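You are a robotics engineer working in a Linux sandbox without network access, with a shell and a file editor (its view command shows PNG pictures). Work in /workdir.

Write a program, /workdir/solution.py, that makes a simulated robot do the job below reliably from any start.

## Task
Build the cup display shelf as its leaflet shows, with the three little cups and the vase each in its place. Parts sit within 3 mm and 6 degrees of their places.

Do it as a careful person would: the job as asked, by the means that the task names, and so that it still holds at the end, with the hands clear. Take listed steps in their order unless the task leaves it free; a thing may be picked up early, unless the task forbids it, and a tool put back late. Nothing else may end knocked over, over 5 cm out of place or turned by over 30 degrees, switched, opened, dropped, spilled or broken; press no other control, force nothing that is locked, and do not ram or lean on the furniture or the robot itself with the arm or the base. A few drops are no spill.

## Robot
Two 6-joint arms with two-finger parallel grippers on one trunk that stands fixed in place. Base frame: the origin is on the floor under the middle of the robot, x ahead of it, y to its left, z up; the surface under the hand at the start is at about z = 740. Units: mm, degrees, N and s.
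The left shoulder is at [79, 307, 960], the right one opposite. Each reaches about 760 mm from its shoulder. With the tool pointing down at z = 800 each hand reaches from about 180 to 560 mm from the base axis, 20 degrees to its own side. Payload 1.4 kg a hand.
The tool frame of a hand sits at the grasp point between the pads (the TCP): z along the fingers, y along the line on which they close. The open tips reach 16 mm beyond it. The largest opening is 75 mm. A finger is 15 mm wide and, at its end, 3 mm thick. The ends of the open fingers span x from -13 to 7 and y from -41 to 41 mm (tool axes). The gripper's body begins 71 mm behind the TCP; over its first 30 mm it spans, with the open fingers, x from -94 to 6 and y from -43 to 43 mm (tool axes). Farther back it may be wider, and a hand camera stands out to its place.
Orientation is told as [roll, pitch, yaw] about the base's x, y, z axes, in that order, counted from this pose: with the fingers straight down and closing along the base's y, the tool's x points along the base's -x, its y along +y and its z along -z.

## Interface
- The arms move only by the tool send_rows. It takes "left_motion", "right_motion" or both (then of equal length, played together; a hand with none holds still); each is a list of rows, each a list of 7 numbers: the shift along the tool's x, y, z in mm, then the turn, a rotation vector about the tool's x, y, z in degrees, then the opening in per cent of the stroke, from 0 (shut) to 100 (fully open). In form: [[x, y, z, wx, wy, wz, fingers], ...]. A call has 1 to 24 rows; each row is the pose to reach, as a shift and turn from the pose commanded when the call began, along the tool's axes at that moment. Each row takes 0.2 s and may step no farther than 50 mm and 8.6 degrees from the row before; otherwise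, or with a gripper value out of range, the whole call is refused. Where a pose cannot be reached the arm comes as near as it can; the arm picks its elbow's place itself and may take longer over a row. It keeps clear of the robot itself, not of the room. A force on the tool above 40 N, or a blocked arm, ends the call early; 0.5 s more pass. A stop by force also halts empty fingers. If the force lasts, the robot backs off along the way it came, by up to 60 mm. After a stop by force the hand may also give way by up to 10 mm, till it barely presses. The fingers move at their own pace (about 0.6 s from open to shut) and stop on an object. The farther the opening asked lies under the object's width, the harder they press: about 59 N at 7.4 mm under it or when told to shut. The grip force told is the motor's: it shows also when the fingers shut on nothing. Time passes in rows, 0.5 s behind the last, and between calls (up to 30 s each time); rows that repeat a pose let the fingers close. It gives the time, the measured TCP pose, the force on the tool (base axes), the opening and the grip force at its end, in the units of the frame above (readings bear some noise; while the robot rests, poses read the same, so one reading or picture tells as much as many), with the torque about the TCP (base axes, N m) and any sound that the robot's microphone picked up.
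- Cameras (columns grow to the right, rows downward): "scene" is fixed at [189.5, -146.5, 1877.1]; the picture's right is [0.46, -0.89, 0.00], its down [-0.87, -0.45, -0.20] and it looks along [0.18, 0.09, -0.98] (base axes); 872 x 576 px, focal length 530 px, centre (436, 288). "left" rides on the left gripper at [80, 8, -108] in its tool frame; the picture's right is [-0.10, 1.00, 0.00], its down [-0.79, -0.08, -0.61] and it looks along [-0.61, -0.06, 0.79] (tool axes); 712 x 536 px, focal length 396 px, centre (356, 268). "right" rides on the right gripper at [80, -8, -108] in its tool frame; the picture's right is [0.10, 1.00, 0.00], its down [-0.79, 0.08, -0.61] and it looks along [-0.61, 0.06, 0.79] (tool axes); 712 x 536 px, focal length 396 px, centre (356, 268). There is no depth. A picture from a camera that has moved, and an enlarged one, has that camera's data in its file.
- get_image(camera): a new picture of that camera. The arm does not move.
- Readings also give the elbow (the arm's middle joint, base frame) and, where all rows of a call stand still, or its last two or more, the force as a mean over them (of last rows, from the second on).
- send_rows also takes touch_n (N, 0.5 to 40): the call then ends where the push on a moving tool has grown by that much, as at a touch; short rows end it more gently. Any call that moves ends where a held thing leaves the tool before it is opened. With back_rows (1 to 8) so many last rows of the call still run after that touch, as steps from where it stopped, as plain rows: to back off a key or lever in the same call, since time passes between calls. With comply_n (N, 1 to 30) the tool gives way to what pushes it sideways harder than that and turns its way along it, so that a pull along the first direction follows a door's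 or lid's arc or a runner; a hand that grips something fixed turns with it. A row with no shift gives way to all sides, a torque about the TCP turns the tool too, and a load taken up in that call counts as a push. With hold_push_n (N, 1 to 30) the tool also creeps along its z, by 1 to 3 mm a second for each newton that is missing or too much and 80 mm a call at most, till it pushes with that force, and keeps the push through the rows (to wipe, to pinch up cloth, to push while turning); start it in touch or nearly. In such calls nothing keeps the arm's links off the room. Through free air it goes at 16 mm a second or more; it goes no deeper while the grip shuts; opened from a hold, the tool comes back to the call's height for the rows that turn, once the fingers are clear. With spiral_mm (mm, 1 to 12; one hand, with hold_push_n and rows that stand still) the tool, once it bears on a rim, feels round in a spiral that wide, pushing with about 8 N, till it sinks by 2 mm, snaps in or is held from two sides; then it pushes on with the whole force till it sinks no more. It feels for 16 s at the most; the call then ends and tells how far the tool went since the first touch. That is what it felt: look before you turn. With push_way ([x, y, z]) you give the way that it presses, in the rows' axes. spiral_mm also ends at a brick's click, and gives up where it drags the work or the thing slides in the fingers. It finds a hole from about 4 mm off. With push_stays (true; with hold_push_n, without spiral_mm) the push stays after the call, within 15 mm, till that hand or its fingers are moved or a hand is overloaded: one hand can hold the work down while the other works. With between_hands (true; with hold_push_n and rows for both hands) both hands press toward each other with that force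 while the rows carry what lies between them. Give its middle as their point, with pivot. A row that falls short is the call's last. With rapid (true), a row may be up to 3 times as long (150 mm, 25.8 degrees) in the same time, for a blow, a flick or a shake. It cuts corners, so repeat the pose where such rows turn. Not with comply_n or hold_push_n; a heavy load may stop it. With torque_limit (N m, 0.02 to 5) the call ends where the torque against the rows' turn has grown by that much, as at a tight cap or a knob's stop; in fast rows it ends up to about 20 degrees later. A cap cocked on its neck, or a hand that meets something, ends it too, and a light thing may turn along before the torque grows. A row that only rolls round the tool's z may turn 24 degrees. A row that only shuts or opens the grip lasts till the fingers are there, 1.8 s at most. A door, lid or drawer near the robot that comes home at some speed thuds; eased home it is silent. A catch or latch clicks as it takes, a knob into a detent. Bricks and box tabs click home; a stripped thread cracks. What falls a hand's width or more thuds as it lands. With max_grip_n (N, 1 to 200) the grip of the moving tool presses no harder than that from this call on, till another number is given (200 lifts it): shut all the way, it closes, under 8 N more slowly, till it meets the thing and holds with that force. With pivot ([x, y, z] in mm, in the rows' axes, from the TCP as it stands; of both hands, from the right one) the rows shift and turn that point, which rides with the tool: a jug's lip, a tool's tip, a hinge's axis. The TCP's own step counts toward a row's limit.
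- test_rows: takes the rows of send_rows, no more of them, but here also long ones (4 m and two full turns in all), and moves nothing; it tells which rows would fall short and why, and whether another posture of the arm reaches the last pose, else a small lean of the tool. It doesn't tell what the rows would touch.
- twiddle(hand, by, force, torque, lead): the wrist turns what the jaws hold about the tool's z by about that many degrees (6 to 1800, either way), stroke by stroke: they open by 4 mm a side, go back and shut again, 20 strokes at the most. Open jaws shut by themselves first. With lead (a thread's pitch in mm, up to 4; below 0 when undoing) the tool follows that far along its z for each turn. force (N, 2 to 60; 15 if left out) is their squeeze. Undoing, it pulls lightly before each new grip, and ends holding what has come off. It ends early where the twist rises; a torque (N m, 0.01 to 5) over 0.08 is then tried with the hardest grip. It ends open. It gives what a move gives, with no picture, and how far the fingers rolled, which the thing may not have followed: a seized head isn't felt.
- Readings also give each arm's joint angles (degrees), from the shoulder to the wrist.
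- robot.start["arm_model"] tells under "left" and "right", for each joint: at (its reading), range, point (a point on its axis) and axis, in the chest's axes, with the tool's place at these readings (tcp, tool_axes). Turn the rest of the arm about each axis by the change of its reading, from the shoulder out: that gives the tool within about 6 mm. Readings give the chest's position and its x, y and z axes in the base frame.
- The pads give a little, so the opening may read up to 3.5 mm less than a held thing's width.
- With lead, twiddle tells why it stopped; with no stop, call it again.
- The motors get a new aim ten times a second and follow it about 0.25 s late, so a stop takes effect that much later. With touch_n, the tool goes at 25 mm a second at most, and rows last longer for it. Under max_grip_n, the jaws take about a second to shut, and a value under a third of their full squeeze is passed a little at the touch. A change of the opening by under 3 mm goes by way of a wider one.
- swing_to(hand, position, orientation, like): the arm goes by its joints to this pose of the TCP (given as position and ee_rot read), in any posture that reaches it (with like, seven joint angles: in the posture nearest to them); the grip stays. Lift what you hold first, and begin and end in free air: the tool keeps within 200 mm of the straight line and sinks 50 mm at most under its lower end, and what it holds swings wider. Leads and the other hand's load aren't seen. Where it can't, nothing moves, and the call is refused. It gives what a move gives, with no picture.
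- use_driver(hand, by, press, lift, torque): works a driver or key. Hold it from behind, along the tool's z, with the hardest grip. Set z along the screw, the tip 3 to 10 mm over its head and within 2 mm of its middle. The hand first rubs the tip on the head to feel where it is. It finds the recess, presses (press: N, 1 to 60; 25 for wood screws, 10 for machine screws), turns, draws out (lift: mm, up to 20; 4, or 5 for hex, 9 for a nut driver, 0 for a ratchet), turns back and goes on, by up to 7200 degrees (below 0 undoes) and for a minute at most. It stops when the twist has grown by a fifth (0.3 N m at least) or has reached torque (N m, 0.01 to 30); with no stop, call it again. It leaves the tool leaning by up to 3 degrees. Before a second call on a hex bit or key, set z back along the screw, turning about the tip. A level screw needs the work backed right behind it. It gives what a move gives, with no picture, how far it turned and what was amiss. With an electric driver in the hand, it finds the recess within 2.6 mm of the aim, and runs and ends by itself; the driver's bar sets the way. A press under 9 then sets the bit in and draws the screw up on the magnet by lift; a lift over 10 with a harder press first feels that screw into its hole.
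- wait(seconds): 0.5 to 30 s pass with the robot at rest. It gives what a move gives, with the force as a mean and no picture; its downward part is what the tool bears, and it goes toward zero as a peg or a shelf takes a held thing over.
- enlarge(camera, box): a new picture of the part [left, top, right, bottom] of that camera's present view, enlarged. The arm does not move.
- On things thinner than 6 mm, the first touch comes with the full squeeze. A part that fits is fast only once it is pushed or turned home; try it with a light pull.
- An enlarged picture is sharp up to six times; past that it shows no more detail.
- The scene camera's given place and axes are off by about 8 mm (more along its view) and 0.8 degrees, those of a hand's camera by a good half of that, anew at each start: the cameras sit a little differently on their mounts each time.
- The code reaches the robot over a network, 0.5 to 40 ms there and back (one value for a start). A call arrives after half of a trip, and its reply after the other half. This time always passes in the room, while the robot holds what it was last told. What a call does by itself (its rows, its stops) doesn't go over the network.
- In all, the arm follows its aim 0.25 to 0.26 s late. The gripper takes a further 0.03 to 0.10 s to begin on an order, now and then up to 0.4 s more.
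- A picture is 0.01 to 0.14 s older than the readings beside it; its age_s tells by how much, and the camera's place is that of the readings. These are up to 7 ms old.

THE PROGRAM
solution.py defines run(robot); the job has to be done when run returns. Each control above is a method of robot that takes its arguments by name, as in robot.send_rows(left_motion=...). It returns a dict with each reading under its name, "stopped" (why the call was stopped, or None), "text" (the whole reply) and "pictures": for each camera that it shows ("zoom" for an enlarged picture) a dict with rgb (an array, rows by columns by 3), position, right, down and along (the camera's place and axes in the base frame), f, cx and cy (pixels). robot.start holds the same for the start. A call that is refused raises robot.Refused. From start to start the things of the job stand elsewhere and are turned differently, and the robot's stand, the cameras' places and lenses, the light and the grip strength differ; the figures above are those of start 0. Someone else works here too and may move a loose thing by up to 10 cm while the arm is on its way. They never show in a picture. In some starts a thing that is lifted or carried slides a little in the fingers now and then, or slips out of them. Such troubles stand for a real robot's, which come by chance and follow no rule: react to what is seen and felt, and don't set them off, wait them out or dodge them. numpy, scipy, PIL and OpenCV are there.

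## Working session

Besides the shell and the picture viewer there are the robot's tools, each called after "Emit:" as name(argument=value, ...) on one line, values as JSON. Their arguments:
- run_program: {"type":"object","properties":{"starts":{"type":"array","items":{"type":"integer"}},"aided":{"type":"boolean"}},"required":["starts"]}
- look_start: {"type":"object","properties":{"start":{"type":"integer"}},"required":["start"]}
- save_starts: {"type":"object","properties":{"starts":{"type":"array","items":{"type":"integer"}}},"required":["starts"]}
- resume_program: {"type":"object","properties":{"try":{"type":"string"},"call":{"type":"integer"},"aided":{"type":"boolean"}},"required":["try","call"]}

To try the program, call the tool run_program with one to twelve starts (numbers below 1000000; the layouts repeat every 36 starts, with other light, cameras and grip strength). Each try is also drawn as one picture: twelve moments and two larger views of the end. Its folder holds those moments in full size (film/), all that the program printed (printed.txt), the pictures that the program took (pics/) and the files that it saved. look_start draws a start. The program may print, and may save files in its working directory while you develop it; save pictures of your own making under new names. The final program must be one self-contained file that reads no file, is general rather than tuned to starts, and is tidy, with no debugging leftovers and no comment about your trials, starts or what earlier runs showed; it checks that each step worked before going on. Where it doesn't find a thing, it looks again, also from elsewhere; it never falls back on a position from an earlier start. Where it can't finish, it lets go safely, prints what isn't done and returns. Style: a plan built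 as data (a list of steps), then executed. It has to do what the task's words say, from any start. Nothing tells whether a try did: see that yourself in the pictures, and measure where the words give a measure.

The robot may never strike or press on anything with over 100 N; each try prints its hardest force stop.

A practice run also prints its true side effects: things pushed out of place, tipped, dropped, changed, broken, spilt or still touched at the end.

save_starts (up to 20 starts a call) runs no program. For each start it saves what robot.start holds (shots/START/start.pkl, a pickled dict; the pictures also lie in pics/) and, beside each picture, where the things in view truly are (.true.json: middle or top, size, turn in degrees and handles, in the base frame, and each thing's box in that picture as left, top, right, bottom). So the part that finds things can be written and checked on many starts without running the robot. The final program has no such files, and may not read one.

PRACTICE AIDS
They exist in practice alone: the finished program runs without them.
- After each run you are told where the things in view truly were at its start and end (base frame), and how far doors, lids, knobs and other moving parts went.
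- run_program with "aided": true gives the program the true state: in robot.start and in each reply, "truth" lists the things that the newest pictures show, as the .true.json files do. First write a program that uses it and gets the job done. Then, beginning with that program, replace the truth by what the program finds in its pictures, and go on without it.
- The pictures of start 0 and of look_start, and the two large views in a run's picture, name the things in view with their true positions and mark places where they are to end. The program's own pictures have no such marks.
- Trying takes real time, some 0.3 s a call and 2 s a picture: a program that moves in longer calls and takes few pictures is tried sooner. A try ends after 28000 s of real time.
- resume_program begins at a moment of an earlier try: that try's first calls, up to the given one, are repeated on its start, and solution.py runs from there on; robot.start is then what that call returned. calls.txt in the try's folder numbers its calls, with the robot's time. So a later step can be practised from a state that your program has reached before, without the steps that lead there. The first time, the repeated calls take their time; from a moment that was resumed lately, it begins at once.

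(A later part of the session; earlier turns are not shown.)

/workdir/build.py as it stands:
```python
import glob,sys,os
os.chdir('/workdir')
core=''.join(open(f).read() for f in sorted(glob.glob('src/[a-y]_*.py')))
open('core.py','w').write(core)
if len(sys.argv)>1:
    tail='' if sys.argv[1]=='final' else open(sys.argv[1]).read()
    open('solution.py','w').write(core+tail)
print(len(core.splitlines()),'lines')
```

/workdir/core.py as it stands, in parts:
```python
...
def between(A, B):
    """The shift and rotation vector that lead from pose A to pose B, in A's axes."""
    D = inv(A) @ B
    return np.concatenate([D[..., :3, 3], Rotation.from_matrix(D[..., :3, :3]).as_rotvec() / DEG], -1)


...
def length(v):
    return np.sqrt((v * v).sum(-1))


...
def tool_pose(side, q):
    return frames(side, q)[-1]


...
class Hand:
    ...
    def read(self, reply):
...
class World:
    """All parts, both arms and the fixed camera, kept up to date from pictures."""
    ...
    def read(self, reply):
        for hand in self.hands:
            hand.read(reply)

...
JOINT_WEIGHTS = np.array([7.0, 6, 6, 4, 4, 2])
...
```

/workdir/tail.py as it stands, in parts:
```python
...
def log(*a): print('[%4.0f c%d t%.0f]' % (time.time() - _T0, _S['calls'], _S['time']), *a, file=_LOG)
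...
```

```bash
cd /workdir; tail -n +19 runs/009_start3/log.txt | cut -c1-230 | head -120
```

```text
[  74 c21 t62]    travel r way 228 err [ 0.2 -0.2  2.4] 0.9deg dq [ 0.15 -0.83 -0.08 -0.   -0.34 -0.21] F [-1.4, -1.7, -0.7] w75.0
[  76 c22 t62] look 9 right 11 good
[  76 c22 t62] ===== think snapshot at call 22
[  85 c22 t62] ===== low left upright snapshot at call 22
[  86 c22 t62] TRANSFER short11 left w12 depth 35 tilt 0>0 [454. 221. 756.] -> [364. 124. 762.] GOAL q [-10.  46. -10. -39.  -2.  12.] [-27.  34.   9. -46.  -3.  29.]
[  99 c24 t80]    travel r way 345 err [-1.   0.3 -0.7] 0.5deg dq [-0.18  0.17  0.01  0.21  0.12  0.47] F [1.3, -0.4, -0.5] w75.0
[ 107 c26 t88]    travel l way 424 err [ 0.4 -1.1  0.9] 0.3deg dq [-0.15 -0.15 -0.01 -0.1   0.03  0.01] F [2.3, 0.0, 0.9] w32.2
[ 111 c27 t93]    shiver l 1.8 way 1 err [-0.5 -0.9 -0.5] 0.2deg dq [-0.16 -0.    0.13 -0.07  0.07  0.02] F [-1.4, 1.0, -1.0] w32.2
[ 113 c28 t93] look 10 left 10 good short11(0.92 n159 s0.9 d0.5)
[ 116 c29 t96]    slide l way 31 err [ 1.8 -0.8  3.2] 0.5deg dq [-0.07 -0.25 -0.4   0.17  0.02  0.06] F [0.2, 0.0, 0.4] w32.2
[ 120 c30 t101]    shiver l way 6 err [ 1.7 -0.6  3. ] 0.5deg dq [-0.05 -0.26 -0.34  0.12  0.01 -0.06] F [1.2, -0.8, 0.4] w32.2
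[ 121 c31 t101] look 11 left 9 good short11(0.90 n184 s1.1 d0.6)
[ 124 c32 t104]    slide l way 35 err [ 1.2 -0.7  1.5] 0.4deg dq [-0.08 -0.27  0.05 -0.21  0.05  0.14] F [0.0, 1.6, 0.2] w32.2
[ 128 c33 t109]    shiver l way 5 err [ 0.  -0.1  0.6] 0.2deg dq [-0.02 -0.27  0.3  -0.26 -0.   -0.02] F [-3.8, 0.9, -0.1] w32.2
[ 130 c34 t111] REPLY send_rows None time: 110.6|left joints allow a turn about the tool's z of: [130.0, -110.0]
[ 130 c34 t111]    jaws 0 w11.0 N 55.0
[ 139 c35 t116]    shiver l free way 8 err [-0.4 -0.3 -3.2] 0.4deg dq [-0.09  0.6  -0.23  0.05  0.12  0.1 ] F [2.2, -0.3, -0.4] w11.0
[ 145 c36 t119]    slide l way 37 err [-0.7  0.1 -4.8] 0.6deg dq [ 0.02  0.74 -0.05 -0.11 -0.03  0.12] F [0.4, -0.5, -1.1] w11.0
[ 147 c37 t119] look 12 left 9 good short11(0.96 n175 s0.4 d1.1)
[ 154 c38 t123]    travel l way 133 err [ 0.1 -0.3 -1.2] 0.5deg dq [ 0.11  0.18  0.06 -0.17 -0.23  0.32] F [-0.9, 0.4, -1.1] w11.0
[ 161 c39 t128]    shiver l 1.8 way 1 err [-1.5  0.9 -3.6] 0.6deg dq [-0.02  0.48  0.22 -0.11  0.06 -0.05] F [2.2, -0.8, -1.1] w11.0
[ 162 c40 t128] look 13 left 6 good !four2(0.98 n49 s0.9 d0.2) short11(0.85 n175 s0.8 d1.3)
[ 167 c41 t131]    slide l way 20 err [ 0.1 -1.   0.9] 0.1deg dq [-0.11  0.1  -0.36  0.35 -0.02  0.21] F [-0.8, 0.9, -0.9] w11.0
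[ 176 c42 t136]    shiver l way 4 err [ 1.2 -0.7  0.9] 0.2deg dq [ 0.01  0.05 -0.34  0.15 -0.02  0.19] F [0.4, -0.7, -0.3] w11.0
[ 178 c43 t136] look 14 left 6 good !four2(1.00 n38 s1.0 d0.1) short11(0.83 n175 s0.6 d0.1)
[ 186 c44 t142]    shiver l way 2 err [-0.3 -0.  -1.5] 0.2deg dq [-0.07  0.24  0.01 -0.11  0.05 -0.11] F [2.0, -1.5, -1.2] w11.0
[ 188 c45 t142] look 15 left 6 good !four2(1.00 n28 s0.9 d0.1) short11(0.86 n175 s0.5 d0.1)
[ 198 c46 t148]    shiver l free way 7 err [-0.4 -0.4  2.5] 0.2deg dq [-0.09 -0.41  0.02  0.24  0.03  0.1 ] F [-2.7, 1.8, -0.7] w11.0
[ 207 c47 t153]    shiver l free way 10 err [ 0.6 -0.3  1.7] 0.1deg dq [ 0.02 -0.11 -0.27  0.31 -0.02 -0.01] F [3.6, -1.7, 1.1] w11.0
[ 208 c48 t153] look 16 left 5 good short11(0.89 n171 s0.4 d0.4)
[ 210 c49 t154] REPLY send_rows None time: 154.1|left joints allow a turn about the tool's z of: [150.0, -90.0]
[ 210 c49 t154]    jaws 32 w32.2 N 0.1
[ 214 c50 t159]    shiver l free way 8 err [ 1.2 -0.5  1.3] 0.2deg dq [ 0.04 -0.02 -0.32  0.18 -0.04  0.06] F [-0.3, -0.1, -0.5] w32.2
[ 217 c51 t163]    slide l way 61 err [-0.3  0.5  1.4] 0.2deg dq [ 0.03 -0.36  0.18 -0.    0.05 -0.02] F [-3.7, 1.7, -1.7] w32.2
[ 219 c52 t163] look 17 left 8 good short11(0.83 n169 s1.9 d0.4)
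[ 219 c52 t163] ===== low middle upright snapshot at call 52
[ 220 c52 t163] TRANSFER short10 left w56 depth 35 tilt 0>0 [449. 272. 756.] -> [371. -10. 762.] GOAL q [-10.  37.   6. -46.  -2. -78.] [-48.  53. -25. -31.  -3. -40.]
[ 225 c53 t169]    travel l way 175 err [-0.5  0.3  3. ] 0.3deg dq [-0.06 -0.27 -0.26  0.5   0.24  0.25] F [-0.8, -0.4, 0.0] w74.9
[ 229 c54 t174]    shiver l 1.8 way 4 err [ 0.5 -0.2  2.3] 0.2deg dq [ 0.03 -0.15 -0.33  0.32 -0.1   0.04] F [0.4, -0.2, 0.1] w74.9
[ 231 c55 t174] look 18 left 7 good !plinth0(0.95 n64 s0.3 d0.7) short10(0.91 n131 s0.7 d0.5)
[ 233 c56 t178]    slide l way 34 err [-0.3  0.7  1.7] 0.4deg dq [ 0.17 -0.5   0.35 -0.18 -0.18 -0.14] F [-2.4, 0.6, -1.0] w74.9
[ 238 c57 t183]    shiver l way 5 err [-0.6  0.6  0.5] 0.2deg dq [ 0.08 -0.23  0.26 -0.12 -0.02  0.13] F [-1.6, 0.4, -1.7] w74.9
[ 239 c58 t183] look 19 left 7 good !plinth0(0.96 n45 s0.7 d0.6) short10(0.82 n103 s0.4 d0.4)
[ 242 c59 t186]    slide l way 33 err [ 1.1 -0.2  1.3] 0.3deg dq [ 0.06 -0.08 -0.23  0.09 -0.11  0.07] F [0.9, -0.1, -0.9] w74.9
[ 248 c60 t191]    shiver l way 4 err [1.3 0.3 1.3] 0.3deg dq [ 0.08 -0.03 -0.31  0.14 -0.01  0.14] F [1.7, 0.3, 0.1] w74.9
[ 254 c61 t196]    shiver l free way 2 err [ 0.7 -0.3 -0.1] 0.2deg dq [-0.02  0.    0.   -0.2  -0.01  0.04] F [-0.2, -0.1, 0.7] w74.9
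[ 256 c62 t197] REPLY send_rows None time: 197.2|left joints allow a turn about the tool's z of: [40.0, -200.0]
[ 256 c62 t197]    jaws 0 w55.0 N 55.1
[ 264 c63 t202]    shiver l free way 8 err [-1.4 -0.3 -2.6] 0.5deg dq [-0.05  0.29  0.18 -0.07 -0.09 -0.26] F [-0.6, 0.1, -1.1] w55.0
[ 269 c64 t206]    slide l way 37 err [-1.7 -0.6 -3.7] 0.6deg dq [-0.09  0.49  0.12 -0.02 -0.11  0.06] F [-0.6, 1.2, -0.8] w55.0
[ 270 c65 t206] look 20 left 6 good !plinth0(0.94 n34 s1.0 d0.1) short10(0.94 n166 s0.3 d0.7)
[ 280 c67 t212]    travel l way 292 err [-1.   0.8  1.1] 0.1deg dq [-0.01 -0.48  0.61 -0.18 -0.07 -0.09] F [-3.6, 4.7, -1.0] w55.0
[ 288 c68 t217]    shiver l 1.8 way 2 err [-0.7 -0.4 -0.1] 0.2deg dq [-0.09  0.07 -0.11  0.15 -0.06 -0.1 ] F [0.4, -0.2, 0.4] w55.0
[ 290 c69 t217] look 21 left 5 good short10(0.93 n212 s0.5 d1.4)
[ 294 c70 t220]    slide l way 23 err [ 0.2 -1.3  1. ] 0.2deg dq [-0.03  0.05 -0.37  0.14 -0.15  0.09] F [-1.8, 1.7, -1.1] w55.0
[ 301 c71 t225]    shiver l way 4 err [-0.7 -0.3 -0.5] 0.2deg dq [-0.06 -0.18  0.43 -0.34 -0.1  -0.07] F [-1.6, 1.8, -1.7] w55.0
[ 302 c72 t225] look 22 left 4 good short10(0.96 n213 s0.5 d0.3)
[ 310 c73 t231]    shiver l way 1 err [ 0.7 -1.7  1.1] 0.3deg dq [-0.09  0.09 -0.45  0.09  0.04 -0.04] F [1.1, -2.4, 0.4] w55.0
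[ 311 c74 t231] look 23 left 4 good short10(0.96 n212 s0.4 d0.5)
[ 317 c75 t236]    shiver l way 2 err [-0.6  0.8 -0.7] 0.3deg dq [ 0.02  0.17 -0.09  0.25 -0.01  0.07] F [-0.7, -0.3, -0.5] w55.0
[ 318 c76 t236] look 24 left 4 good short10(0.96 n212 s0.2 d0.4)
[ 325 c77 t242]    shiver l way 1 err [ 0.9  0.3 -0.5] 0.1deg dq [ 0.1   0.16 -0.16  0.03  0.01 -0.14] F [-2.4, 3.3, -0.7] w55.0
[ 326 c78 t242] look 25 left 4 good short10(0.95 n212 s0.2 d0.4)
[ 335 c79 t247]    shiver l free way 9 err [-0.1 -0.1 -0.8] 0.4deg dq [ 0.04 -0.25  0.6  -0.63 -0.14  0.14] F [0.0, 0.2, -0.4] w55.0
[ 345 c80 t252]    shiver l free way 7 err [ 0.2 -0.2  1.9] 0.4deg dq [ 0.07 -0.35  0.16 -0.08 -0.15  0.11] F [1.3, -0.7, 0.8] w55.0
[ 346 c81 t252] look 26 left 4 good short10(0.94 n194 s0.2 d0.4)
[ 348 c82 t254] REPLY send_rows None time: 253.5|left joints allow a turn about the tool's z of: [80.0, -160.0]
[ 348 c82 t254]    jaws 75 w75.0 N 0.0
[ 353 c83 t259]    shiver l free way 8 err [-1.   1.2 -3. ] 0.5deg dq [-0.02  0.34  0.16  0.    0.01 -0.1 ] F [3.2, -2.6, 0.8] w75.0
[ 358 c84 t263]    slide l way 65 err [ 0.6  0.2 -1.7] 0.4deg dq [ 0.06  0.66 -0.73  0.48  0.04 -0.03] F [2.5, -2.4, 0.6] w75.0
[ 360 c85 t263] look 27 left 6 good short10(0.78 n152 s1.3 d0.3)
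[ 360 c85 t263] ===== tall right upright snapshot at call 85
[ 360 c85 t263] TRANSFER tall6 left w56 depth 45 tilt 20>20 [444. 371. 756.] -> [ 379. -105.  762.] GOAL q [  7.  29.   5. -38.  19.  84.] [-50.  50. -34. -37. -15. -36.]
[ 368 c87 t272]    travel l way 351 err [-1.1 -1.  -1.6] 0.2deg dq [-0.06 -0.19  0.63 -0.35 -0.2   0.19] F [-2.5, 0.3, -1.5] w75.0
[ 372 c88 t277]    shiver l 1.8 way 1 err [-2.1  0.  -1.3] 0.1deg dq [-0.01 -0.43  0.92 -0.47  0.07 -0.05] F [1.3, -0.6, -0.5] w75.0
[ 375 c89 t277] look 28 left 7 good tall6(0.87 n134 s0.7 d0.4)
[ 377 c90 t280]    slide l way 31 err [-0.9 -0.8 -0.4] 0.4deg dq [-0.08  0.06 -0.01  0.19 -0.08 -0.18] F [2.8, -0.6, 1.3] w75.0
[ 381 c91 t285]    shiver l way 3 err [-1.  -0.8 -1.6] 0.4deg dq [-0.12  0.21  0.06  0.17  0.03  0.1 ] F [2.4, -0.9, 0.4] w75.0
[ 382 c92 t285] look 29 left 6 good tall6(0.89 n136 s0.7 d0.3)
[ 385 c93 t288]    slide l way 41 err [0.  0.7 0.6] 0.1deg dq [ 0.08  0.03 -0.2   0.22  0.03 -0.01] F [3.5, 0.4, 0.3] w75.0
[ 390 c94 t294]    shiver l way 3 err [-0.2 -0.   0.2] 0.1deg dq [-0.   -0.16  0.2  -0.15  0.01  0.02] F [-2.1, -0.7, -1.1] w75.0
[ 393 c95 t295] REPLY send_rows None time: 295.3|left joints allow a turn about the tool's z of: [210.0, -30.0]
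[ 393 c95 t295]    jaws 0 w55.2 N 54.9
[ 402 c96 t300]    shiver l free way 8 err [-0.1 -0.1 -2. ] 0.3deg dq [ 0.02  0.38 -0.12  0.06 -0.07  0.1 ] F [1.5, 0.3, -1.7] w55.2
[ 407 c97 t303]    slide l way 36 err [-0.5  0.7 -1.9] 0.6deg dq [ 0.12  0.55 -0.39  0.46 -0.03  0.12] F [3.9, -0.5, 0.2] w55.2
[ 408 c98 t303] look 30 left 5 good tall6(0.89 n168 s0.6 d1.1)
[ 428 c101 t316]    travel l way 458 err [ 1.   2.5 -1.9] 0.5deg dq [ 0.19  0.23 -0.04  0.34  0.15 -0.24] F [-6.9, 6.7, -4.6] w55.2
[ 434 c102 t321]    shiver l 1.8 way 5 err [ 0.6  2.9 -2.9] 0.7deg dq [0.22 0.18 0.27 0.18 0.13 0.04] F [0.5, -0.8, -1.0] w55.2
[ 437 c103 t321] look 31 left 8 good tall6(0.93 n237 s0.7 d1.5)
[ 440 c104 t324]    slide l way 21 err [ 0.2  1.4 -5.9] 0.8deg dq [ 0.05  0.78 -0.16  0.13  0.19  0.08] F [-1.3, 1.7, -2.0] w55.2
[ 449 c105 t329]    shiver l way 3 err [ 0.2  1.7 -2.3] 0.3deg dq [ 0.09  0.    0.47 -0.19  0.12 -0.01] F [-0.3, 1.7, -1.2] w55.2
[ 451 c106 t329] look 32 left 6 good tall6(0.89 n238 s0.4 d0.5)
[ 458 c107 t334]    shiver l way 3 err [ 0.9 -0.2  1.5] 0.2deg dq [ 0.02  0.15 -0.61  0.37  0.17  0.06] F [2.3, -2.7, 0.6] w55.2
[ 460 c108 t334] look 33 left 6 good tall6(0.93 n235 s0.3 d0.7)
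[ 466 c109 t340]    shiver l way 2 err [-1.3  0.3 -3.2] 0.4deg dq [-0.09  0.24  0.25 -0.08 -0.04  0.  ] F [-3.2, 3.1, -1.6] w55.2
[ 467 c110 t340] look 34 left 6 good tall6(0.92 n238 s0.2 d0.1)
[ 472 c111 t345]    shiver l way 3 err [-0.3 -0.  -3.9] 0.4deg dq [-0.03  0.45  0.02 -0.1  -0.07 -0.18] F [-2.8, 4.3, -2.6] w55.2
[ 474 c112 t345] look 35 left 6 good tall6(0.90 n238 s0.1 d0.7)
[ 480 c113 t351]    shiver l free way 5 err [ 0.2 -1.   0.9] 0.1deg dq [-0.05  0.35 -0.84  0.55  0.   -0.02] F [2.0, -2.2, -0.2] w55.2
[ 488 c114 t356]    shiver l free way 9 err [ 0.2 -0.3  1.9] 0.2deg dq [ 0.01 -0.17 -0.09  0.05  0.02  0.18] F [4.7, -4.8, 0.1] w55.2
[ 490 c115 t356] look 36 left 5 good tall6(0.89 n220 s0.3 d0.3)
[ 491 c116 t357] REPLY send_rows None time: 357.4|left joints allow a turn about the tool's z of: [80.0, -160.0]
[ 491 c116 t357]    jaws 75 w75.0 N 0.0
[ 494 c117 t363]    shiver l free way 8 err [ 0.3 -2.4  1.6] 0.5deg dq [-0.12  0.01 -0.33 -0.15 -0.07 -0.03] F [-3.6, 2.7, -2.8] w75.0
[ 497 c118 t367]    slide l way 71 err [-0.2 -1.9  3.1] 0.8deg dq [-0.1  -0.48  0.21 -0.46 -0.23 -0.16] F [0.2, -0.8, -1.3] w75.0
[ 499 c119 t367] look 37 left 6 good tall6(0.96 n188 s0.9 d0.6) !cup14(0.70 n47 s0.7 d0.1)
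[ 499 c119 t367] ===== green cup snapshot at call 119
[ 523 c119 t367] TRANSFER cup16 right w45 depth 40 tilt 50>50 [ 532. -370.  740.] -> [ 470. -160.  740.] station q [-21.  64. -29. -28.  49. 105.] [   8.   36.   33. -108.   37.   42.]
[ 554 c121 t400]    travel l way 609 err [ 0.7 -0.7  7. ] 1.7deg dq [-0.21 -1.19 -0.62  0.11 -0.04  0.2 ] F [-1.1, -1.7, -1.0] w75.0
[ 562 c123 t409]    travel r way 413 err [ 0.3 -3.4  5.3] 0.7deg dq [-0.24 -0.36 -0.71  0.68 -0.37  0.28] F [-5.8, 2.7, 0.2] w65.0
[ 566 c124 t415]    shiver r 1.8 way 6 err [-1.1 -2.2 -0.6] 0.3deg dq [-0.21 -0.25  0.52 -0.39 -0.29  0.03] F [6.5, -3.9, -0.4] w65.0
[ 569 c125 t415] look 38 right 9 good cup16(0.62 n124 s2.2 d0.2)
[ 572 c126 t418]    slide r way 32 err [-3.8  1.4 -7.4] 1.2deg dq [-0.01  0.62  0.62 -0.28 -0.11 -0.33] F [-3.2, 1.8, -1.3] w65.0
[ 577 c127 t424]    shiver r way 7 err [-3.  -0.1 -6. ] 0.9deg dq [-0.15  0.79 -0.04  0.2  -0.09  0.08] F [7.7, -5.2, -1.9] w65.0
[ 579 c128 t424] look 39 right 7 good cup16(0.66 n136 s1.5 d0.1)
[ 582 c129 t427]    slide r way 34 err [ 0.2 -1.2 -2.6] 0.4deg dq [-0.1   0.8  -1.    0.58 -0.11  0.05] F [2.7, -2.3, -0.5] w65.0
[ 586 c130 t432]    shiver r way 4 err [-0.6  1.  -2.1] 0.3deg dq [ 0.11  0.2   0.1  -0.18 -0.08 -0.23] F [0.7, 0.0, -1.4] w65.0
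[ 591 c131 t437]    shiver r free way 2 err [ 1.8 -0.3  2.9] 0.6deg dq [ 0.04 -0.51  0.25 -0.39  0.04 -0.02] F [0.1, 0.5, -0.6] w65.0
[ 595 c132 t442]    shiver r free way 3 err [ 4.5 -0.8  7.1] 1.1deg dq [ 0.06 -0.67 -0.43 -0.03  0.17 -0.07] F [0.9, -1.7, 0.1] w65.0
[ 598 c133 t445] REPLY send_rows None time: 444.9|right joints allow a turn about the tool's z of: [50.0, -10.0]
```

View /workdir/runs/009_start3/film.png

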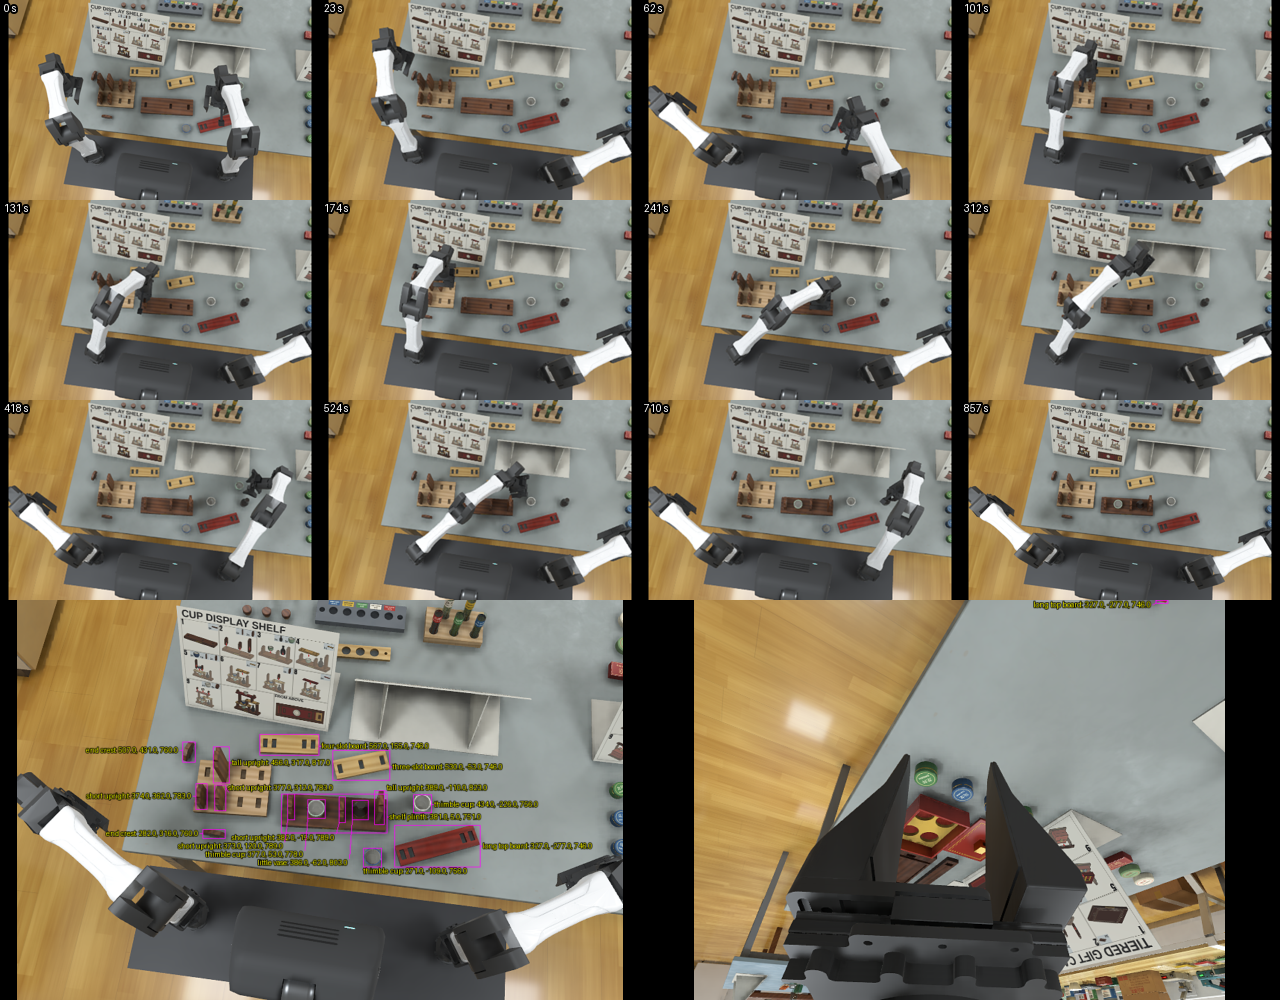

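```bash
cd /workdir; tail -n +140 runs/009_start3/log.txt | grep -v "REPLY send_rows None" | sed 's/ dq .*F / F /' | cut -c1-150 | head -150
```

```text
[ 602 c134 t448]    slide r way 42 err [-0.2  0.1 -0.9] 0.1deg F [1.9, -1.2, -1.8] w43.4
[ 604 c135 t448] look 40 right 11 good cup16(0.70 n144 s1.6 d1.4)
[ 615 c137 t457]    travel r way 223 err [0.5 1.4 1.5] 0.2deg F [0.5, -0.4, -0.2] w43.4
[ 623 c138 t462]    shiver r 1.8 way 2 err [1.1 0.2 2.6] 0.1deg F [0.8, 0.1, 0.0] w43.4
[ 624 c139 t462] look 41 right 8 good cup16(0.76 n143 s0.6 d1.2)
[ 630 c140 t465]    slide r way 37 err [0.3 1.2 2.5] 0.1deg F [1.9, 0.2, 0.0] w43.4
[ 639 c141 t470]    shiver r way 6 err [0.7 0.7 1.9] 0.3deg F [-1.2, -0.3, -0.2] w43.4
[ 641 c142 t470] look 42 right 6 good !three3(0.94 n72 s1.9 d0.1) cup16(0.85 n104 s2.5 d0.9)
[ 650 c143 t476]    shiver r free way 7 err [0.7 1.9 1.9] 0.2deg F [-0.7, -0.1, -0.5] w43.4
[ 652 c144 t476] look 43 right 6 good !three3(0.81 n63 s1.3 d0.0) cup16(0.58 n93 s0.3 d1.0)
[ 654 c145 t478]    jaws 65 w65.4 N 0.0
[ 657 c146 t483]    shiver r free way 8 err [ 0.4  1.4 -0.9] 0.3deg F [-1.1, 1.7, -1.4] w65.4
[ 660 c147 t487]    slide r way 68 err [2.6 1.4 1.5] 0.9deg F [0.3, 0.1, -1.6] w65.4
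[ 662 c148 t487] look 44 right 7 good !holder1(0.93 n27 s0.6 d0.4) cup16(0.66 n103 s0.3 d0.0)
[ 662 c148 t487] TRANSFER cup16 left w45 depth 35 tilt 40>40 [ 470. -160.  740.] -> [368.  57. 762.] GOAL q [-43.  75. -54. -55. -31. -41.] [-29.  27.
[ 669 c150 t496]    travel r way 438 err [1.5 0.2 3. ] 0.9deg F [0.3, 1.2, -0.3] w65.4
[ 681 c153 t508]    travel l way 709 err [ 2.7 -2.1 11.7] 1.5deg F [-6.9, 4.4, -0.6] w65.0
[ 685 c154 t513]    shiver l 1.8 way 12 err [ 1.9 -1.3  9.3] 0.9deg F [2.7, -2.9, 0.8] w65.0
[ 687 c155 t513] look 45 left 7 good cup16(0.87 n127 s0.7 d0.1)
[ 691 c156 t516]    slide l way 39 err [ 1.8 -2.4  8.1] 1.0deg F [-8.8, 7.2, -1.2] w65.0
[ 695 c157 t521]    shiver l way 11 err [ 3.  -2.7  8.9] 1.2deg F [-5.7, 4.9, 0.4] w65.0
[ 696 c158 t521] look 46 left 7 good cup16(0.80 n148 s1.1 d0.1)
[ 698 c159 t524]    slide l way 39 err [ 1.1 -1.6  7.3] 0.6deg F [-9.7, 7.6, 0.1] w65.0
[ 702 c160 t530]    shiver l way 10 err [-0.6  0.9 -1.1] 0.3deg F [7.0, -5.9, 0.2] w65.0
[ 704 c161 t532]    jaws 0 w44.0 N 16.6
[ 707 c162 t535]    slide l way 42 err [-1.8  1.2 -6.7] 0.8deg F [-1.6, 1.6, -1.6] w44.0
[ 709 c163 t535] look 47 left 6 good !tall6(0.27 n208 s2.5 d0.0) cup16(0.60 n142 s1.7 d1.8)
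[ 720 c165 t544]    travel l way 236 err [ 0.5  1.  -1.3] 0.3deg F [-1.5, 1.8, -1.8] w44.0
[ 728 c166 t549]    shiver l 1.8 way 2 err [ 0.2 -0.3 -1. ] 0.5deg F [-0.2, 0.9, -0.6] w44.0
[ 729 c167 t549] look 48 left 6 good !top4(0.90 n29 s0.3 d0.0) cup16(0.79 n121 s1.3 d0.6)
[ 734 c168 t552]    slide l way 34 err [-0.6  1.2 -0.9] 0.6deg F [-2.0, 0.4, -0.3] w44.0
[ 740 c169 t557]    shiver l way 2 err [1.  0.  0.3] 0.3deg F [-0.7, 1.0, -2.1] w44.0
[ 742 c170 t557] look 49 left 3 good
[ 749 c171 t562]    shiver l free way 6 err [ 0.2 -0.9  2.8] 0.3deg F [0.5, 0.6, 1.4] w44.0
[ 750 c172 t562] look 50 left 3 good
[ 751 c173 t564]    jaws 65 w65.0 N 0.0
[ 756 c174 t569]    shiver l free way 8 err [-0.5 -1.   0.2] 0.3deg F [0.4, -0.6, -1.5] w65.0
[ 759 c175 t573]    slide l way 62 err [ 1.1 -0.2  2.8] 0.7deg F [-0.6, 0.2, 0.0] w65.0
[ 761 c176 t573] look 51 left 8 good
[ 768 c178 t580]    travel l way 69 err [-1.  -1.2  1.5] 0.6deg F [0.2, 0.8, -1.0] w75.0
[ 769 c179 t580] look 52 left 9 good cup16(0.99 n105 s1.5 d1.3)
[ 770 c179 t580] TRANSFER cup16 left w45 depth 25 tilt 0>0 [369.  55. 762.] -> [368.  57. 762.] GOAL q [-35.  44.  -3. -44.  -3.  37.] [-35.  44.  -2.
[ 774 c180 t584]    travel l way 46 err [ 0.5 -1.   2.5] 0.6deg F [-1.7, 1.1, -0.3] w65.0
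[ 780 c181 t589]    shiver l 1.8 way 3 err [-0.  -1.3  0.8] 0.5deg F [-1.6, 1.5, -0.4] w65.0
[ 781 c182 t589] look 53 left 8 good cup16(0.96 n140 s0.8 d0.0)
[ 784 c183 t592]    slide l way 33 err [-0.5 -0.2  2. ] 0.3deg F [-2.5, 2.5, -0.2] w65.0
[ 788 c184 t597]    shiver l way 5 err [ 0.  -1.8  1.4] 0.4deg F [-1.4, 1.0, -0.9] w65.0
[ 790 c185 t597] look 54 left 7 good cup16(0.96 n166 s0.4 d0.1)
[ 792 c186 t600]    slide l way 23 err [ 0.3 -0.   0.7] 0.3deg F [-1.0, 0.7, -0.5] w65.0
[ 796 c187 t605]    shiver l way 4 err [-0.2 -0.2  0.3] 0.1deg F [-2.0, 0.8, -0.2] w65.0
[ 799 c188 t607]    jaws 0 w44.5 N 16.6
[ 803 c189 t610]    slide l way 42 err [-1.6  1.7 -3.1] 0.6deg F [0.2, 0.2, -0.8] w44.5
[ 804 c190 t610] look 55 left 8 good cup16(0.92 n174 s0.7 d1.0)
[ 807 c191 t612]    travel l way 4 err [-0.7  0.2 -3.4] 0.5deg F [1.8, -2.1, -0.5] w44.5
[ 815 c192 t617]    shiver l 1.8 way 3 err [ 0.2  1.2 -1.2] 0.5deg F [-1.3, 1.1, -1.3] w44.5
[ 816 c193 t617] look 56 left 8 good cup16(0.90 n174 s0.3 d0.3)
[ 821 c194 t620]    slide l way 35 err [ 1.3 -0.1  0.5] 0.2deg F [-0.5, 0.5, -0.6] w44.5
[ 829 c195 t626]    shiver l way 4 err [ 0.2  0.6 -0.3] 0.3deg F [-1.3, 0.7, -1.3] w44.5
[ 830 c196 t626] look 57 left 8 good cup16(0.94 n174 s0.9 d0.6)
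[ 839 c197 t631]    shiver l way 1 err [ 1.  -0.5 -0.6] 0.1deg F [3.2, -2.2, -0.3] w44.5
[ 840 c198 t631] look 58 left 8 good cup16(0.92 n173 s0.5 d0.9)
[ 847 c199 t636]    shiver l way 1 err [-0.3 -0.1 -1.6] 0.2deg F [2.7, -0.6, -0.5] w44.5
[ 849 c200 t636] look 59 left 8 good cup16(0.94 n173 s0.2 d0.2)
[ 856 c201 t642]    shiver l free way 4 err [-0.2  0.8  1.7] 0.3deg F [-1.4, 1.1, -0.2] w44.5
[ 857 c202 t642] look 60 left 8 good cup16(0.96 n173 s0.3 d1.0)
[ 859 c203 t643]    jaws 65 w65.4 N 0.0
[ 864 c204 t648]    shiver l free way 8 err [-0.4 -0.2 -0.6] 0.2deg F [1.2, -0.8, -0.7] w65.4
[ 868 c205 t652]    slide l way 53 err [-0.5 -0.1  0.4] 0.2deg F [2.6, -1.7, 0.5] w65.4
[ 869 c206 t652] look 61 left 8 good cup16(0.98 n141 s0.7 d0.2)
[ 869 c206 t652] ===== vase snapshot at call 206
[ 887 c206 t652] TRANSFER vase5 right w22 depth 25 tilt 0>0 [ 439. -400.  740.] -> [ 470. -160.  740.] station q [-18.  41.  -4. -40.  -1. -30.] [ 13.
[ 910 c208 t678]    travel l way 516 err [-0.7 -2.   2.2] 1.1deg F [-1.3, -3.5, -1.7] w65.4
[ 914 c209 t683]    travel r way 319 err [ 2.4 -1.   3.5] 1.1deg F [-2.7, 1.1, -0.5] w42.4
[ 919 c210 t688]    shiver r 1.8 way 4 err [ 1.6 -0.9  2.1] 0.5deg F [2.0, -0.1, 0.4] w42.4
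[ 921 c211 t688] look 62 right 1 good vase5(0.81 n72 s1.9 d0.0)
[ 924 c212 t691]    slide r way 35 err [1.9 0.6 1.9] 0.7deg F [0.7, -0.1, 0.3] w42.4
[ 930 c213 t696]    shiver r way 5 err [0.7 0.3 1.8] 0.4deg F [-0.6, 1.4, -0.9] w42.4
[ 931 c214 t696] look 63 right 1 good vase5(0.74 n103 s1.3 d0.0)
[ 933 c215 t699]    slide r way 24 err [-1.5  0.8 -2.4] 0.4deg F [-1.0, 1.3, -0.4] w42.4
[ 939 c216 t704]    shiver r way 2 err [ 0.1 -0.  -1. ] 0.3deg F [1.0, -0.3, 0.0] w42.4
[ 943 c217 t706]    jaws 0 w20.0 N 16.2
[ 947 c218 t710]    slide r way 42 err [-1.4  0.8 -4.8] 0.7deg F [1.5, -1.1, -0.9] w20.0
[ 949 c219 t710] look 64 right 1 good vase5(0.70 n93 s0.5 d0.5)
[ 956 c220 t714]    travel r way 242 err [-1.   0.1 -1.1] 0.2deg F [-1.4, -0.4, -0.8] w20.0
[ 962 c221 t720]    shiver r 1.8 way 2 err [-0.3 -0.6 -2.8] 0.4deg F [2.4, -0.3, -1.0] w20.0
[ 964 c222 t720] look 65 right 6 good vase5(0.70 n91 s1.2 d1.2)
[ 967 c223 t723]    slide r way 32 err [-0.6 -1.1 -0.9] 0.4deg F [1.7, 0.5, -0.2] w20.0
[ 975 c224 t728]    shiver r way 2 err [-1.  -0.8 -0.6] 0.3deg F [-1.5, 0.5, -1.3] w20.0
[ 977 c225 t728] look 66 right 6 good vase5(0.66 n91 s0.8 d0.8)
[ 985 c226 t733]    shiver r free way 5 err [ 1.2 -0.1  2.6] 0.4deg F [2.6, 0.4, -0.3] w20.0
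[ 987 c227 t733] look 67 right 6 good vase5(0.69 n91 s0.3 d0.3)
[ 989 c228 t735]    jaws 42 w41.9 N 0.1
[ 994 c229 t740]    shiver r free way 8 err [-1.3  0.6 -2.5] 0.6deg F [2.1, 0.1, -1.1] w41.9
[ 997 c230 t743]    slide r way 55 err [ 0.5  0.4 -0.1] 0.2deg F [-0.8, -0.6, -1.4] w41.9
[ 998 c231 t743] look 68 right 6 good vase5(0.77 n75 s0.8 d0.2)
[ 998 c231 t743] TRANSFER vase5 left w22 depth 30 tilt 50>50 [ 470. -160.  740.] -> [376. -58. 762.] GOAL q [-41.  62. -34. -71. -38. -38.] [ -51.   2
[1005 c233 t750]    travel r way 473 err [0.4 1.  3.9] 1.0deg F [0.7, 2.1, 1.1] w41.9
[1012 c235 t760]    travel l way 696 err [-1.8  2.1  2.2] 0.3deg F [-2.8, 2.8, -0.6] w42.4
[1016 c236 t765]    shiver l 1.8 way 4 err [ 0.  -0.5  4.9] 0.6deg F [-2.8, 1.5, 0.2] w42.4
[1017 c237 t765] look 69 left 4 good vase5(0.97 n126 s2.0 d0.1)
[1019 c238 t768]    slide l way 35 err [-1.   1.8  2.7] 0.3deg F [-1.2, 1.1, 0.1] w42.4
[1025 c239 t773]    shiver l way 6 err [0.3 0.5 2.5] 0.2deg F [-0.9, 1.3, -0.5] w42.4
[1027 c240 t773] look 70 left 5 good vase5(0.90 n140 s1.4 d0.1)
[1030 c241 t776]    slide l way 29 err [-0.7 -0.1  2.3] 0.2deg F [-5.9, 6.0, -1.0] w42.4
[1036 c242 t781]    shiver l way 5 err [-0.3  0.6  0.5] 0.1deg F [-7.3, 6.0, -0.7] w42.4
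[1040 c243 t784]    jaws 0 w21.1 N 16.0
[1047 c244 t787]    slide l way 42 err [ -1.5   2.3 -15.2] 1.4deg F [6.5, -5.2, -0.9] w21.1
[1048 c245 t787] look 71 left 3 good !vase5(0.94 n154 s1.1 d1.1)
[1063 c247 t797]    travel l way 144 err [-2.3  1.7 -6.7] 1.6deg F [1.7, -1.7, -0.5] w21.1
[1073 c248 t802]    shiver l 1.8 way 7 err [-1.2  0.9 -6.2] 1.3deg F [-0.2, -0.1, -1.9] w21.1
[1075 c249 t802] look 72 left 6 good vase5(0.81 n153 s0.5 d1.7) !cup14(0.52 n23 s0.6 d0.0)
[1080 c250 t805]    slide l way 29 err [-1.8  3.1 -4.8] 1.3deg F [-0.6, 0.2, -1.1] w21.1
[1088 c251 t810]    shiver l way 4 err [-1.1  2.4 -3.2] 1.0deg F [-0.2, -0.5, 0.2] w21.1
[1089 c252 t810] look 73 left 6 good vase5(0.77 n119 s2.3 d1.2) !cup14(0.74 n23 s0.4 d0.0)
[1096 c253 t816]    shiver l way 4 err [-0.8  0.9 -1.6] 0.4deg F [0.6, -0.5, -0.3] w21.1
[1098 c254 t816] look 74 left 6 good vase5(0.77 n121 s1.2 d0.3) !cup14(0.77 n22 s0.4 d0.0)
[1103 c255 t821]    shiver l way 2 err [-0.6 -0.1 -3.1] 0.4deg F [2.1, -0.7, -0.2] w21.1
[1104 c256 t821] look 75 left 6 good vase5(0.84 n121 s0.8 d0.5) !cup14(0.82 n22 s0.5 d0.0)
[1110 c257 t826]    shiver l way 3 err [-0.2 -0.2 -0.7] 0.1deg F [0.5, -0.1, -1.3] w21.1
[1111 c258 t826] look 76 left 6 good vase5(0.82 n123 s0.5 d0.4) !cup14(0.67 n24 s0.4 d0.0)
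[1120 c259 t832]    shiver l free way 5 err [ 0.2 -0.5  2.9] 0.1deg F [0.8, -0.9, 0.5] w21.1
[1121 c260 t832] look 77 left 6 good vase5(0.81 n123 s0.3 d0.5) !cup14(0.79 n24 s0.6 d0.0)
[1130 c261 t837]    shiver l free way 5 err [0.5 0.1 4.3] 0.5deg F [0.0, 0.2, 0.1] w21.1
[1132 c262 t837] look 78 left 6 good vase5(0.80 n122 s0.5 d1.0) !cup14(0.71 n24 s0.4 d0.0)
[1134 c263 t839]    jaws 42 w42.1 N 0.1
[1138 c264 t844]    shiver l free way 8 err [ 3.1 -2.6  4.7] 1.2deg F [0.0, -0.1, -1.7] w42.1
[1141 c265 t848]    slide l way 58 err [ 2.3 -3.7  5.6] 1.6deg F [0.0, 0.2, -0.2] w42.1
[1143 c266 t848] look 79 left 8 good vase5(0.81 n98 s2.6 d0.9)
[1150 c268 t857]    travel l way 566 err [-0.4 -0.5  3.6] 1.7deg F [-0.8, -2.5, -1.8] w42.1
[1150 c268 t857] ===== end snapshot at call 268
[1150 c268 t857] end plinth0 True False [371.5   9.  751. ] 
[1150 c268 t857] end holder1 True False [408.4 293.5 748. ] 
[1150 c268 t857] end four2 True False [557.8 158.8 746. ] 
[1150 c268 t857] end three3 True False [520.6 -49.3 746. ] 
[1150 c268 t857] end top4 True False [ 317.5 -273.7  746. ] 
[1150 c268 t857] end vase5 True True [377.  -59.4 803.2] [68.7  0.9 22.2]
[1150 c268 t857] end tall6 True True [ 379.2 -106.   823.3] [115.4   0.1  22.3]
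[1150 c268 t857] end tall7 True False [446.9 321.  817.3] 
[1150 c268 t857] end short8 True False [364.2 366.4 783.5] 
[1150 c268 t857] end short9 True False [366.9 316.4 783.7] 
[1150 c268 t857] end short10 True True [372.9 -11.  789.9] [20.2  0.1 22.4]
[1150 c268 t857] end short11 True True [364.1 123.7 789.8] [-114.9    0.4   22.4]
[1150 c268 t857] end crest12 True False [497.7 435.2 760.1] 
[1150 c268 t857] end crest13 True False [272.8 320.6 760.9] 
[1150 c268 t857] end cup14 True False [ 424.4 -222.7  756.1] 
[1150 c268 t857] end cup15 True False [ 261.1 -105.4  756.3] 
[1150 c268 t857] end cup16 True True [367.9  56.5 778. ] [-47.5  -0.3  22. ]
```

```bash
cd /workdir; ls runs; for r in runs/00[1-7]*; do echo "== $r $(wc -l < $r/solution.py) $(wc -l < $r/calls.txt)"; ls $r | tr '\n' ' ' | cut -c1-200; echo; done; cat runs/007*/solution.py | head -70
```

```text
001_start0
003_start3
004_start3
005_start3
006_start3
006_start8
007_start3
007_start4
008_start0
008_start1
008_start10
008_start11
008_start2
008_start3
008_start4
008_start5
008_start6
008_start7
008_start8
008_start9
009_start3
== runs/001_start0 12 7
calls.txt film film.png pics printed.txt solution.py 

== runs/003_start3 17 62
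calls.txt film film.png pics printed.txt solution.py 

== runs/004_start3 37 78
calls.txt film film.png log.pkl pics printed.txt solution.py 

== runs/005_start3 29 52
calls.txt film film.png log.pkl pics printed.txt solution.py 

== runs/006_start3 32 15
calls.txt film film.png log.pkl pics printed.txt solution.py 

== runs/006_start8 32 9
calls.txt film film.png log.pkl pics printed.txt solution.py 

== runs/007_start3 23 104
calls.txt film film.png log.pkl pics printed.txt solution.py 

== runs/007_start4 23 104
calls.txt film film.png log.pkl pics printed.txt solution.py 

import sys; sys.path.insert(0,'/workdir')
from kin import *
import pickle, os, time
B=np.array([.3,1.25,.75,.6,.6,.8])
def run(robot):
    h='right'; A=Arm(robot,h); rng=np.random.default_rng(0); log=[]
    def send(qs,tag,target):
        before=A.q()
        A.rows([fk(h,q) for q in qs]); log.append(dict(tag=tag,target=target,cmd=np.array(qs),before=before,q=A.q(),qr=read_q(A.r,h),pos=np.array(A.r[h+'_position']),t=A.r['time'],F=A.r[h+'_wrist_force']))
    for n in range(8):
        while True:
            T=tool(rng.uniform(330,480),rng.uniform(-300,-50),rng.uniform(880,960),rng.uniform(-20,100),rng.uniform(0,30)); q=ik(h,T)
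            if q is not None and q[3]<-8 and abs(q[5])<110 and q[2]>-50: break
        A.goq(q,hold=0); log.append(dict(tag='go',target=q,q=A.q()))
        for per,amp in ((1,2.2),(2,1.8)):
            N=16 if per==1 else 22
            qs=[q+B*(0.9+(amp-.9)*(1-k/(N-1)))*(1 if (k//per)%2 else -1)*np.array([1,1,-1,1,1,1]) for k in range(N)]+[q]
            send(qs,f'dither{per}',q)
            r=robot.wait(seconds=2); A.r=r; log.append(dict(tag='wait',target=q,q=A.q()))
        # slow creep of the wrist joints
        s=rng.choice([-1,1],6)*[1,0,0,1,1,1]
        for k in range(1,9): send([q+s*(B*.5+.15*k)],'creep',q)
    pickle.dump(log,open('log.pkl','wb'))
import sys; sys.path.insert(0,'/workdir')
from kin import *
import pickle, os, time
B=np.array([.3,1.25,.75,.6,.6,.8])
def run(robot):
    h='right'; A=Arm(robot,h); rng=np.random.default_rng(0); log=[]
    def send(qs,tag,target):
        before=A.q()
        A.rows([fk(h,q) for q in qs]); log.append(dict(tag=tag,target=target,cmd=np.array(qs),before=before,q=A.q(),qr=read_q(A.r,h),pos=np.array(A.r[h+'_position']),t=A.r['time'],F=A.r[h+'_wrist_force']))
    for n in range(8):
        while True:
            T=tool(rng.uniform(330,480),rng.uniform(-300,-50),rng.uniform(880,960),rng.uniform(-20,100),rng.uniform(0,30)); q=ik(h,T)
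            if q is not None and q[3]<-8 and abs(q[5])<110 and q[2]>-50: break
        A.goq(q,hold=0); log.append(dict(tag='go',target=q,q=A.q()))
        for per,amp in ((1,2.2),(2,1.8)):
            N=16 if per==1 else 22
            qs=[q+B*(0.9+(amp-.9)*(1-k/(N-1)))*(1 if (k//per)%2 else -1)*np.array([1,1,-1,1,1,1]) for k in range(N)]+[q]
            send(qs,f'dither{per}',q)
            r=robot.wait(seconds=2); A.r=r; log.append(dict(tag='wait',target=q,q=A.q()))
        # slow creep of the wrist joints
        s=rng.choice([-1,1],6)*[1,0,0,1,1,1]
        for k in range(1,9): send([q+s*(B*.5+.15*k)],'creep',q)
    pickle.dump(log,open('log.pkl','wb'))
```

```bash
cd /workdir; cat > exp1.py <<'EOF'


import pickle
def run(robot):
    world = World(robot.start); H = world.hands; aim = [h.q.copy() for h in H]; log = []; rng = np.random.default_rng(int(robot.start['left_position'][0]))
    def send(paths, tag):
        rows = {h.name + '_motion': np.c_[between(tool_pose(h.side, a), tool_pose(h.side, p)), np.full(len(p), 100)].tolist() for h, a, p in zip(H, aim, paths)}
        r = robot.send_rows(**rows); world.read(r); aim[:] = [p[-1] for p in paths]
        log.append(dict(tag=tag, cmd=np.array(paths), q=np.array([h.q for h in H]), t=r['time'], F=[r[h.name + '_wrist_force'] + r[h.name + '_moment'] for h in H], stopped=r['stopped']))
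    def go(qs):
        n = int(max(length((q - a) * JOINT_WEIGHTS) for q, a in zip(qs, aim)) / 25) + 3
        P = [np.linspace(a, q, n + 1)[1:] for a, q in zip(aim, qs)]
        for i in range(0, n, 24): send([p[i:i + 24] for p in P], 'go')
    go([np.array([75.0 * h.side, -10, 0, -15, 0, 0]) for h in H])
    for k in range(12):
        qs = []
        for h in H:
            while True:
                q = np.array([rng.uniform(70, 85) * h.side, rng.uniform(-5, 80), rng.uniform(-58, 35), rng.uniform(-110, -15), rng.uniform(-40, 40), rng.uniform(-80, 80)])
                if (tool_pose(h.side, np.linspace(aim[H.index(h)], q, 10))[:, 2, 3] > 960).all() and -75 < q[1:4].sum() < 10: break
            qs.append(q)
        s = rng.choice([-1, 1], (2, 6)); qs = np.array(qs)
        go(qs - 2 * s)
        for d in (1, -1):
            start = np.array(aim); end = qs + 2.5 * s * d
            send(np.swapaxes(np.linspace(start, end, 8)[1:], 0, 1), 'ramp')
            send(np.array(aim)[:, None], 'hold')
            for i in range(6): send((np.array(aim) + 0.15 * s * d)[:, None], 'inc')
        send(np.repeat(np.array(aim)[:, None], 8, 1), 'wait')
        for i in range(5): send((np.array(aim) + 0.6 * s)[:, None], 'back')
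    pickle.dump(log, open('log.pkl', 'wb'))
EOF
python build.py exp1.py
```

```text
1907 lines
```

Emit:
run_program(starts=[3,5])

```text
start 3: the program ran to its end; ended at 310 s after 279 calls; force stops 0; side effects: none; picture: runs/010_start3/film.png
truly, at the start (base frame, mm): shelf plinth middle [381.0, 5.0, 751.0], turned -86.0 degrees; short upright middle [374.0, 362.0, 783.0], turned -87.0 degrees; short upright middle [377.0, 312.0, 783.0], turned -87.0 degrees; tall upright middle [454.0, 367.0, 817.0], turned -87.0 degrees; short upright middle [459.0, 267.0, 783.0], turned -87.0 degrees; tall upright middle [457.0, 317.0, 817.0], turned -87.0 degrees; short upright middle [462.0, 217.0, 783.0], turned -87.0 degrees; four-slot board middle [567.0, 155.0, 746.0], turned -84.0 degrees; three-slot board middle [530.0, -53.0, 746.0], turned -71.0 degrees; long top board middle [327.0, -277.0, 746.0], turned 113.0 degrees; end crest middle [507.0, 431.0, 760.0], turned 78.0 degrees; end crest middle [282.0, 316.0, 760.0], turned 179.0 degrees; thimble cup middle [543.0, -373.0, 756.0], turned 46.0 degrees; little vase middle [448.0, -403.0, 781.0], turned -37.0 degrees; thimble cup middle [271.0, -109.0, 756.0], turned 163.0 degrees; thimble cup middle [434.0, -226.0, 756.0], turned 91.0 degrees
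truly, at the end (base frame, mm): shelf plinth middle [381.0, 5.0, 751.0], turned -86.0 degrees; short upright middle [374.0, 362.0, 783.0], turned -87.0 degrees; short upright middle [377.0, 312.0, 783.0], turned -87.0 degrees; tall upright middle [454.0, 367.0, 817.0], turned -87.0 degrees; short upright middle [459.0, 267.0, 783.0], turned -87.0 degrees; tall upright middle [457.0, 317.0, 817.0], turned -87.0 degrees; short upright middle [462.0, 217.0, 783.0], turned -87.0 degrees; four-slot board middle [567.0, 155.0, 746.0], turned -84.0 degrees; three-slot board middle [530.0, -53.0, 746.0], turned -71.0 degrees; long top board middle [327.0, -277.0, 746.0], turned 113.0 degrees; end crest middle [507.0, 431.0, 760.0], turned 78.0 degrees; end crest middle [282.0, 316.0, 760.0], turned 179.0 degrees; thimble cup middle [543.0, -373.0, 756.0], turned 46.0 degrees; little vase middle [448.0, -403.0, 781.0], turned -37.0 degrees; thimble cup middle [271.0, -109.0, 756.0], turned 163.0 degrees; thimble cup middle [434.0, -226.0, 756.0], turned 91.0 degrees

start 5: the program crashed; ended at 33 s after 26 calls; force stops 0; side effects: none; picture: runs/010_start5/film.png
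truly, at the start (base frame, mm): shelf plinth middle [467.0, 37.0, 751.0], turned 121.0 degrees; short upright middle [485.0, 375.0, 783.0], turned -90.0 degrees; short upright middle [485.0, 325.0, 783.0], turned -90.0 degrees; tall upright middle [565.0, 375.0, 817.0], turned -90.0 degrees; short upright middle [565.0, 275.0, 783.0], turned -90.0 degrees; tall upright middle [565.0, 325.0, 817.0], turned -90.0 degrees; short upright middle [565.0, 225.0, 783.0], turned -90.0 degrees; four-slot board middle [650.0, 60.0, 746.0], turned -89.0 degrees; three-slot board middle [650.0, -127.0, 746.0], turned -87.0 degrees; long top board middle [436.0, -305.0, 746.0], turned 80.0 degrees; end crest middle [383.0, 253.0, 760.0], turned 51.0 degrees; end crest middle [528.0, 453.0, 760.0], turned -81.0 degrees; thimble cup middle [577.0, -164.0, 756.0], turned -99.0 degrees; little vase middle [640.0, -251.0, 781.0], turned 58.0 degrees; thimble cup middle [555.0, -486.0, 756.0], turned -84.0 degrees; thimble cup middle [578.0, -341.0, 756.0], turned 124.0 degrees
truly, at the end (base frame, mm): shelf plinth middle [467.0, 37.0, 751.0], turned 121.0 degrees; short upright middle [485.0, 375.0, 783.0], turned -90.0 degrees; short upright middle [485.0, 325.0, 783.0], turned -90.0 degrees; tall upright middle [565.0, 375.0, 817.0], turned -90.0 degrees; short upright middle [565.0, 275.0, 783.0], turned -90.0 degrees; tall upright middle [565.0, 325.0, 817.0], turned -90.0 degrees; short upright middle [565.0, 225.0, 783.0], turned -90.0 degrees; four-slot board middle [650.0, 60.0, 746.0], turned -89.0 degrees; three-slot board middle [650.0, -127.0, 746.0], turned -87.0 degrees; long top board middle [436.0, -305.0, 746.0], turned 80.0 degrees; end crest middle [383.0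, 253.0, 760.0], turned 51.0 degrees; end crest middle [528.0, 453.0, 760.0], turned -81.0 degrees; thimble cup middle [577.0, -164.0, 756.0], turned -99.0 degrees; little vase middle [640.0, -251.0, 781.0], turned 58.0 degrees; thimble cup middle [555.0, -486.0, 756.0], turned -84.0 degrees; thimble cup middle [578.0, -341.0, 756.0], turned 124.0 degrees
Traceback (most recent call last):
  File "solution.py", line 1930, in run
    go(qs - 2 * s)
    ~~^^^^^^^^^^^^
  File "solution.py", line 1920, in go
    for i in range(0, n, 24): send([p[i:i + 24] for p in P], 'go')
                              ~~~~^^^^^^^^^^^^^^^^^^^^^^^^^^^^^^^^
  File "solution.py", line 1915, in send
    r = robot.send_rows(**rows); world.read(r); aim[:] = [p[-1] for p in paths]
Refused: row 1 steps farther than a row can; nothing moved
```

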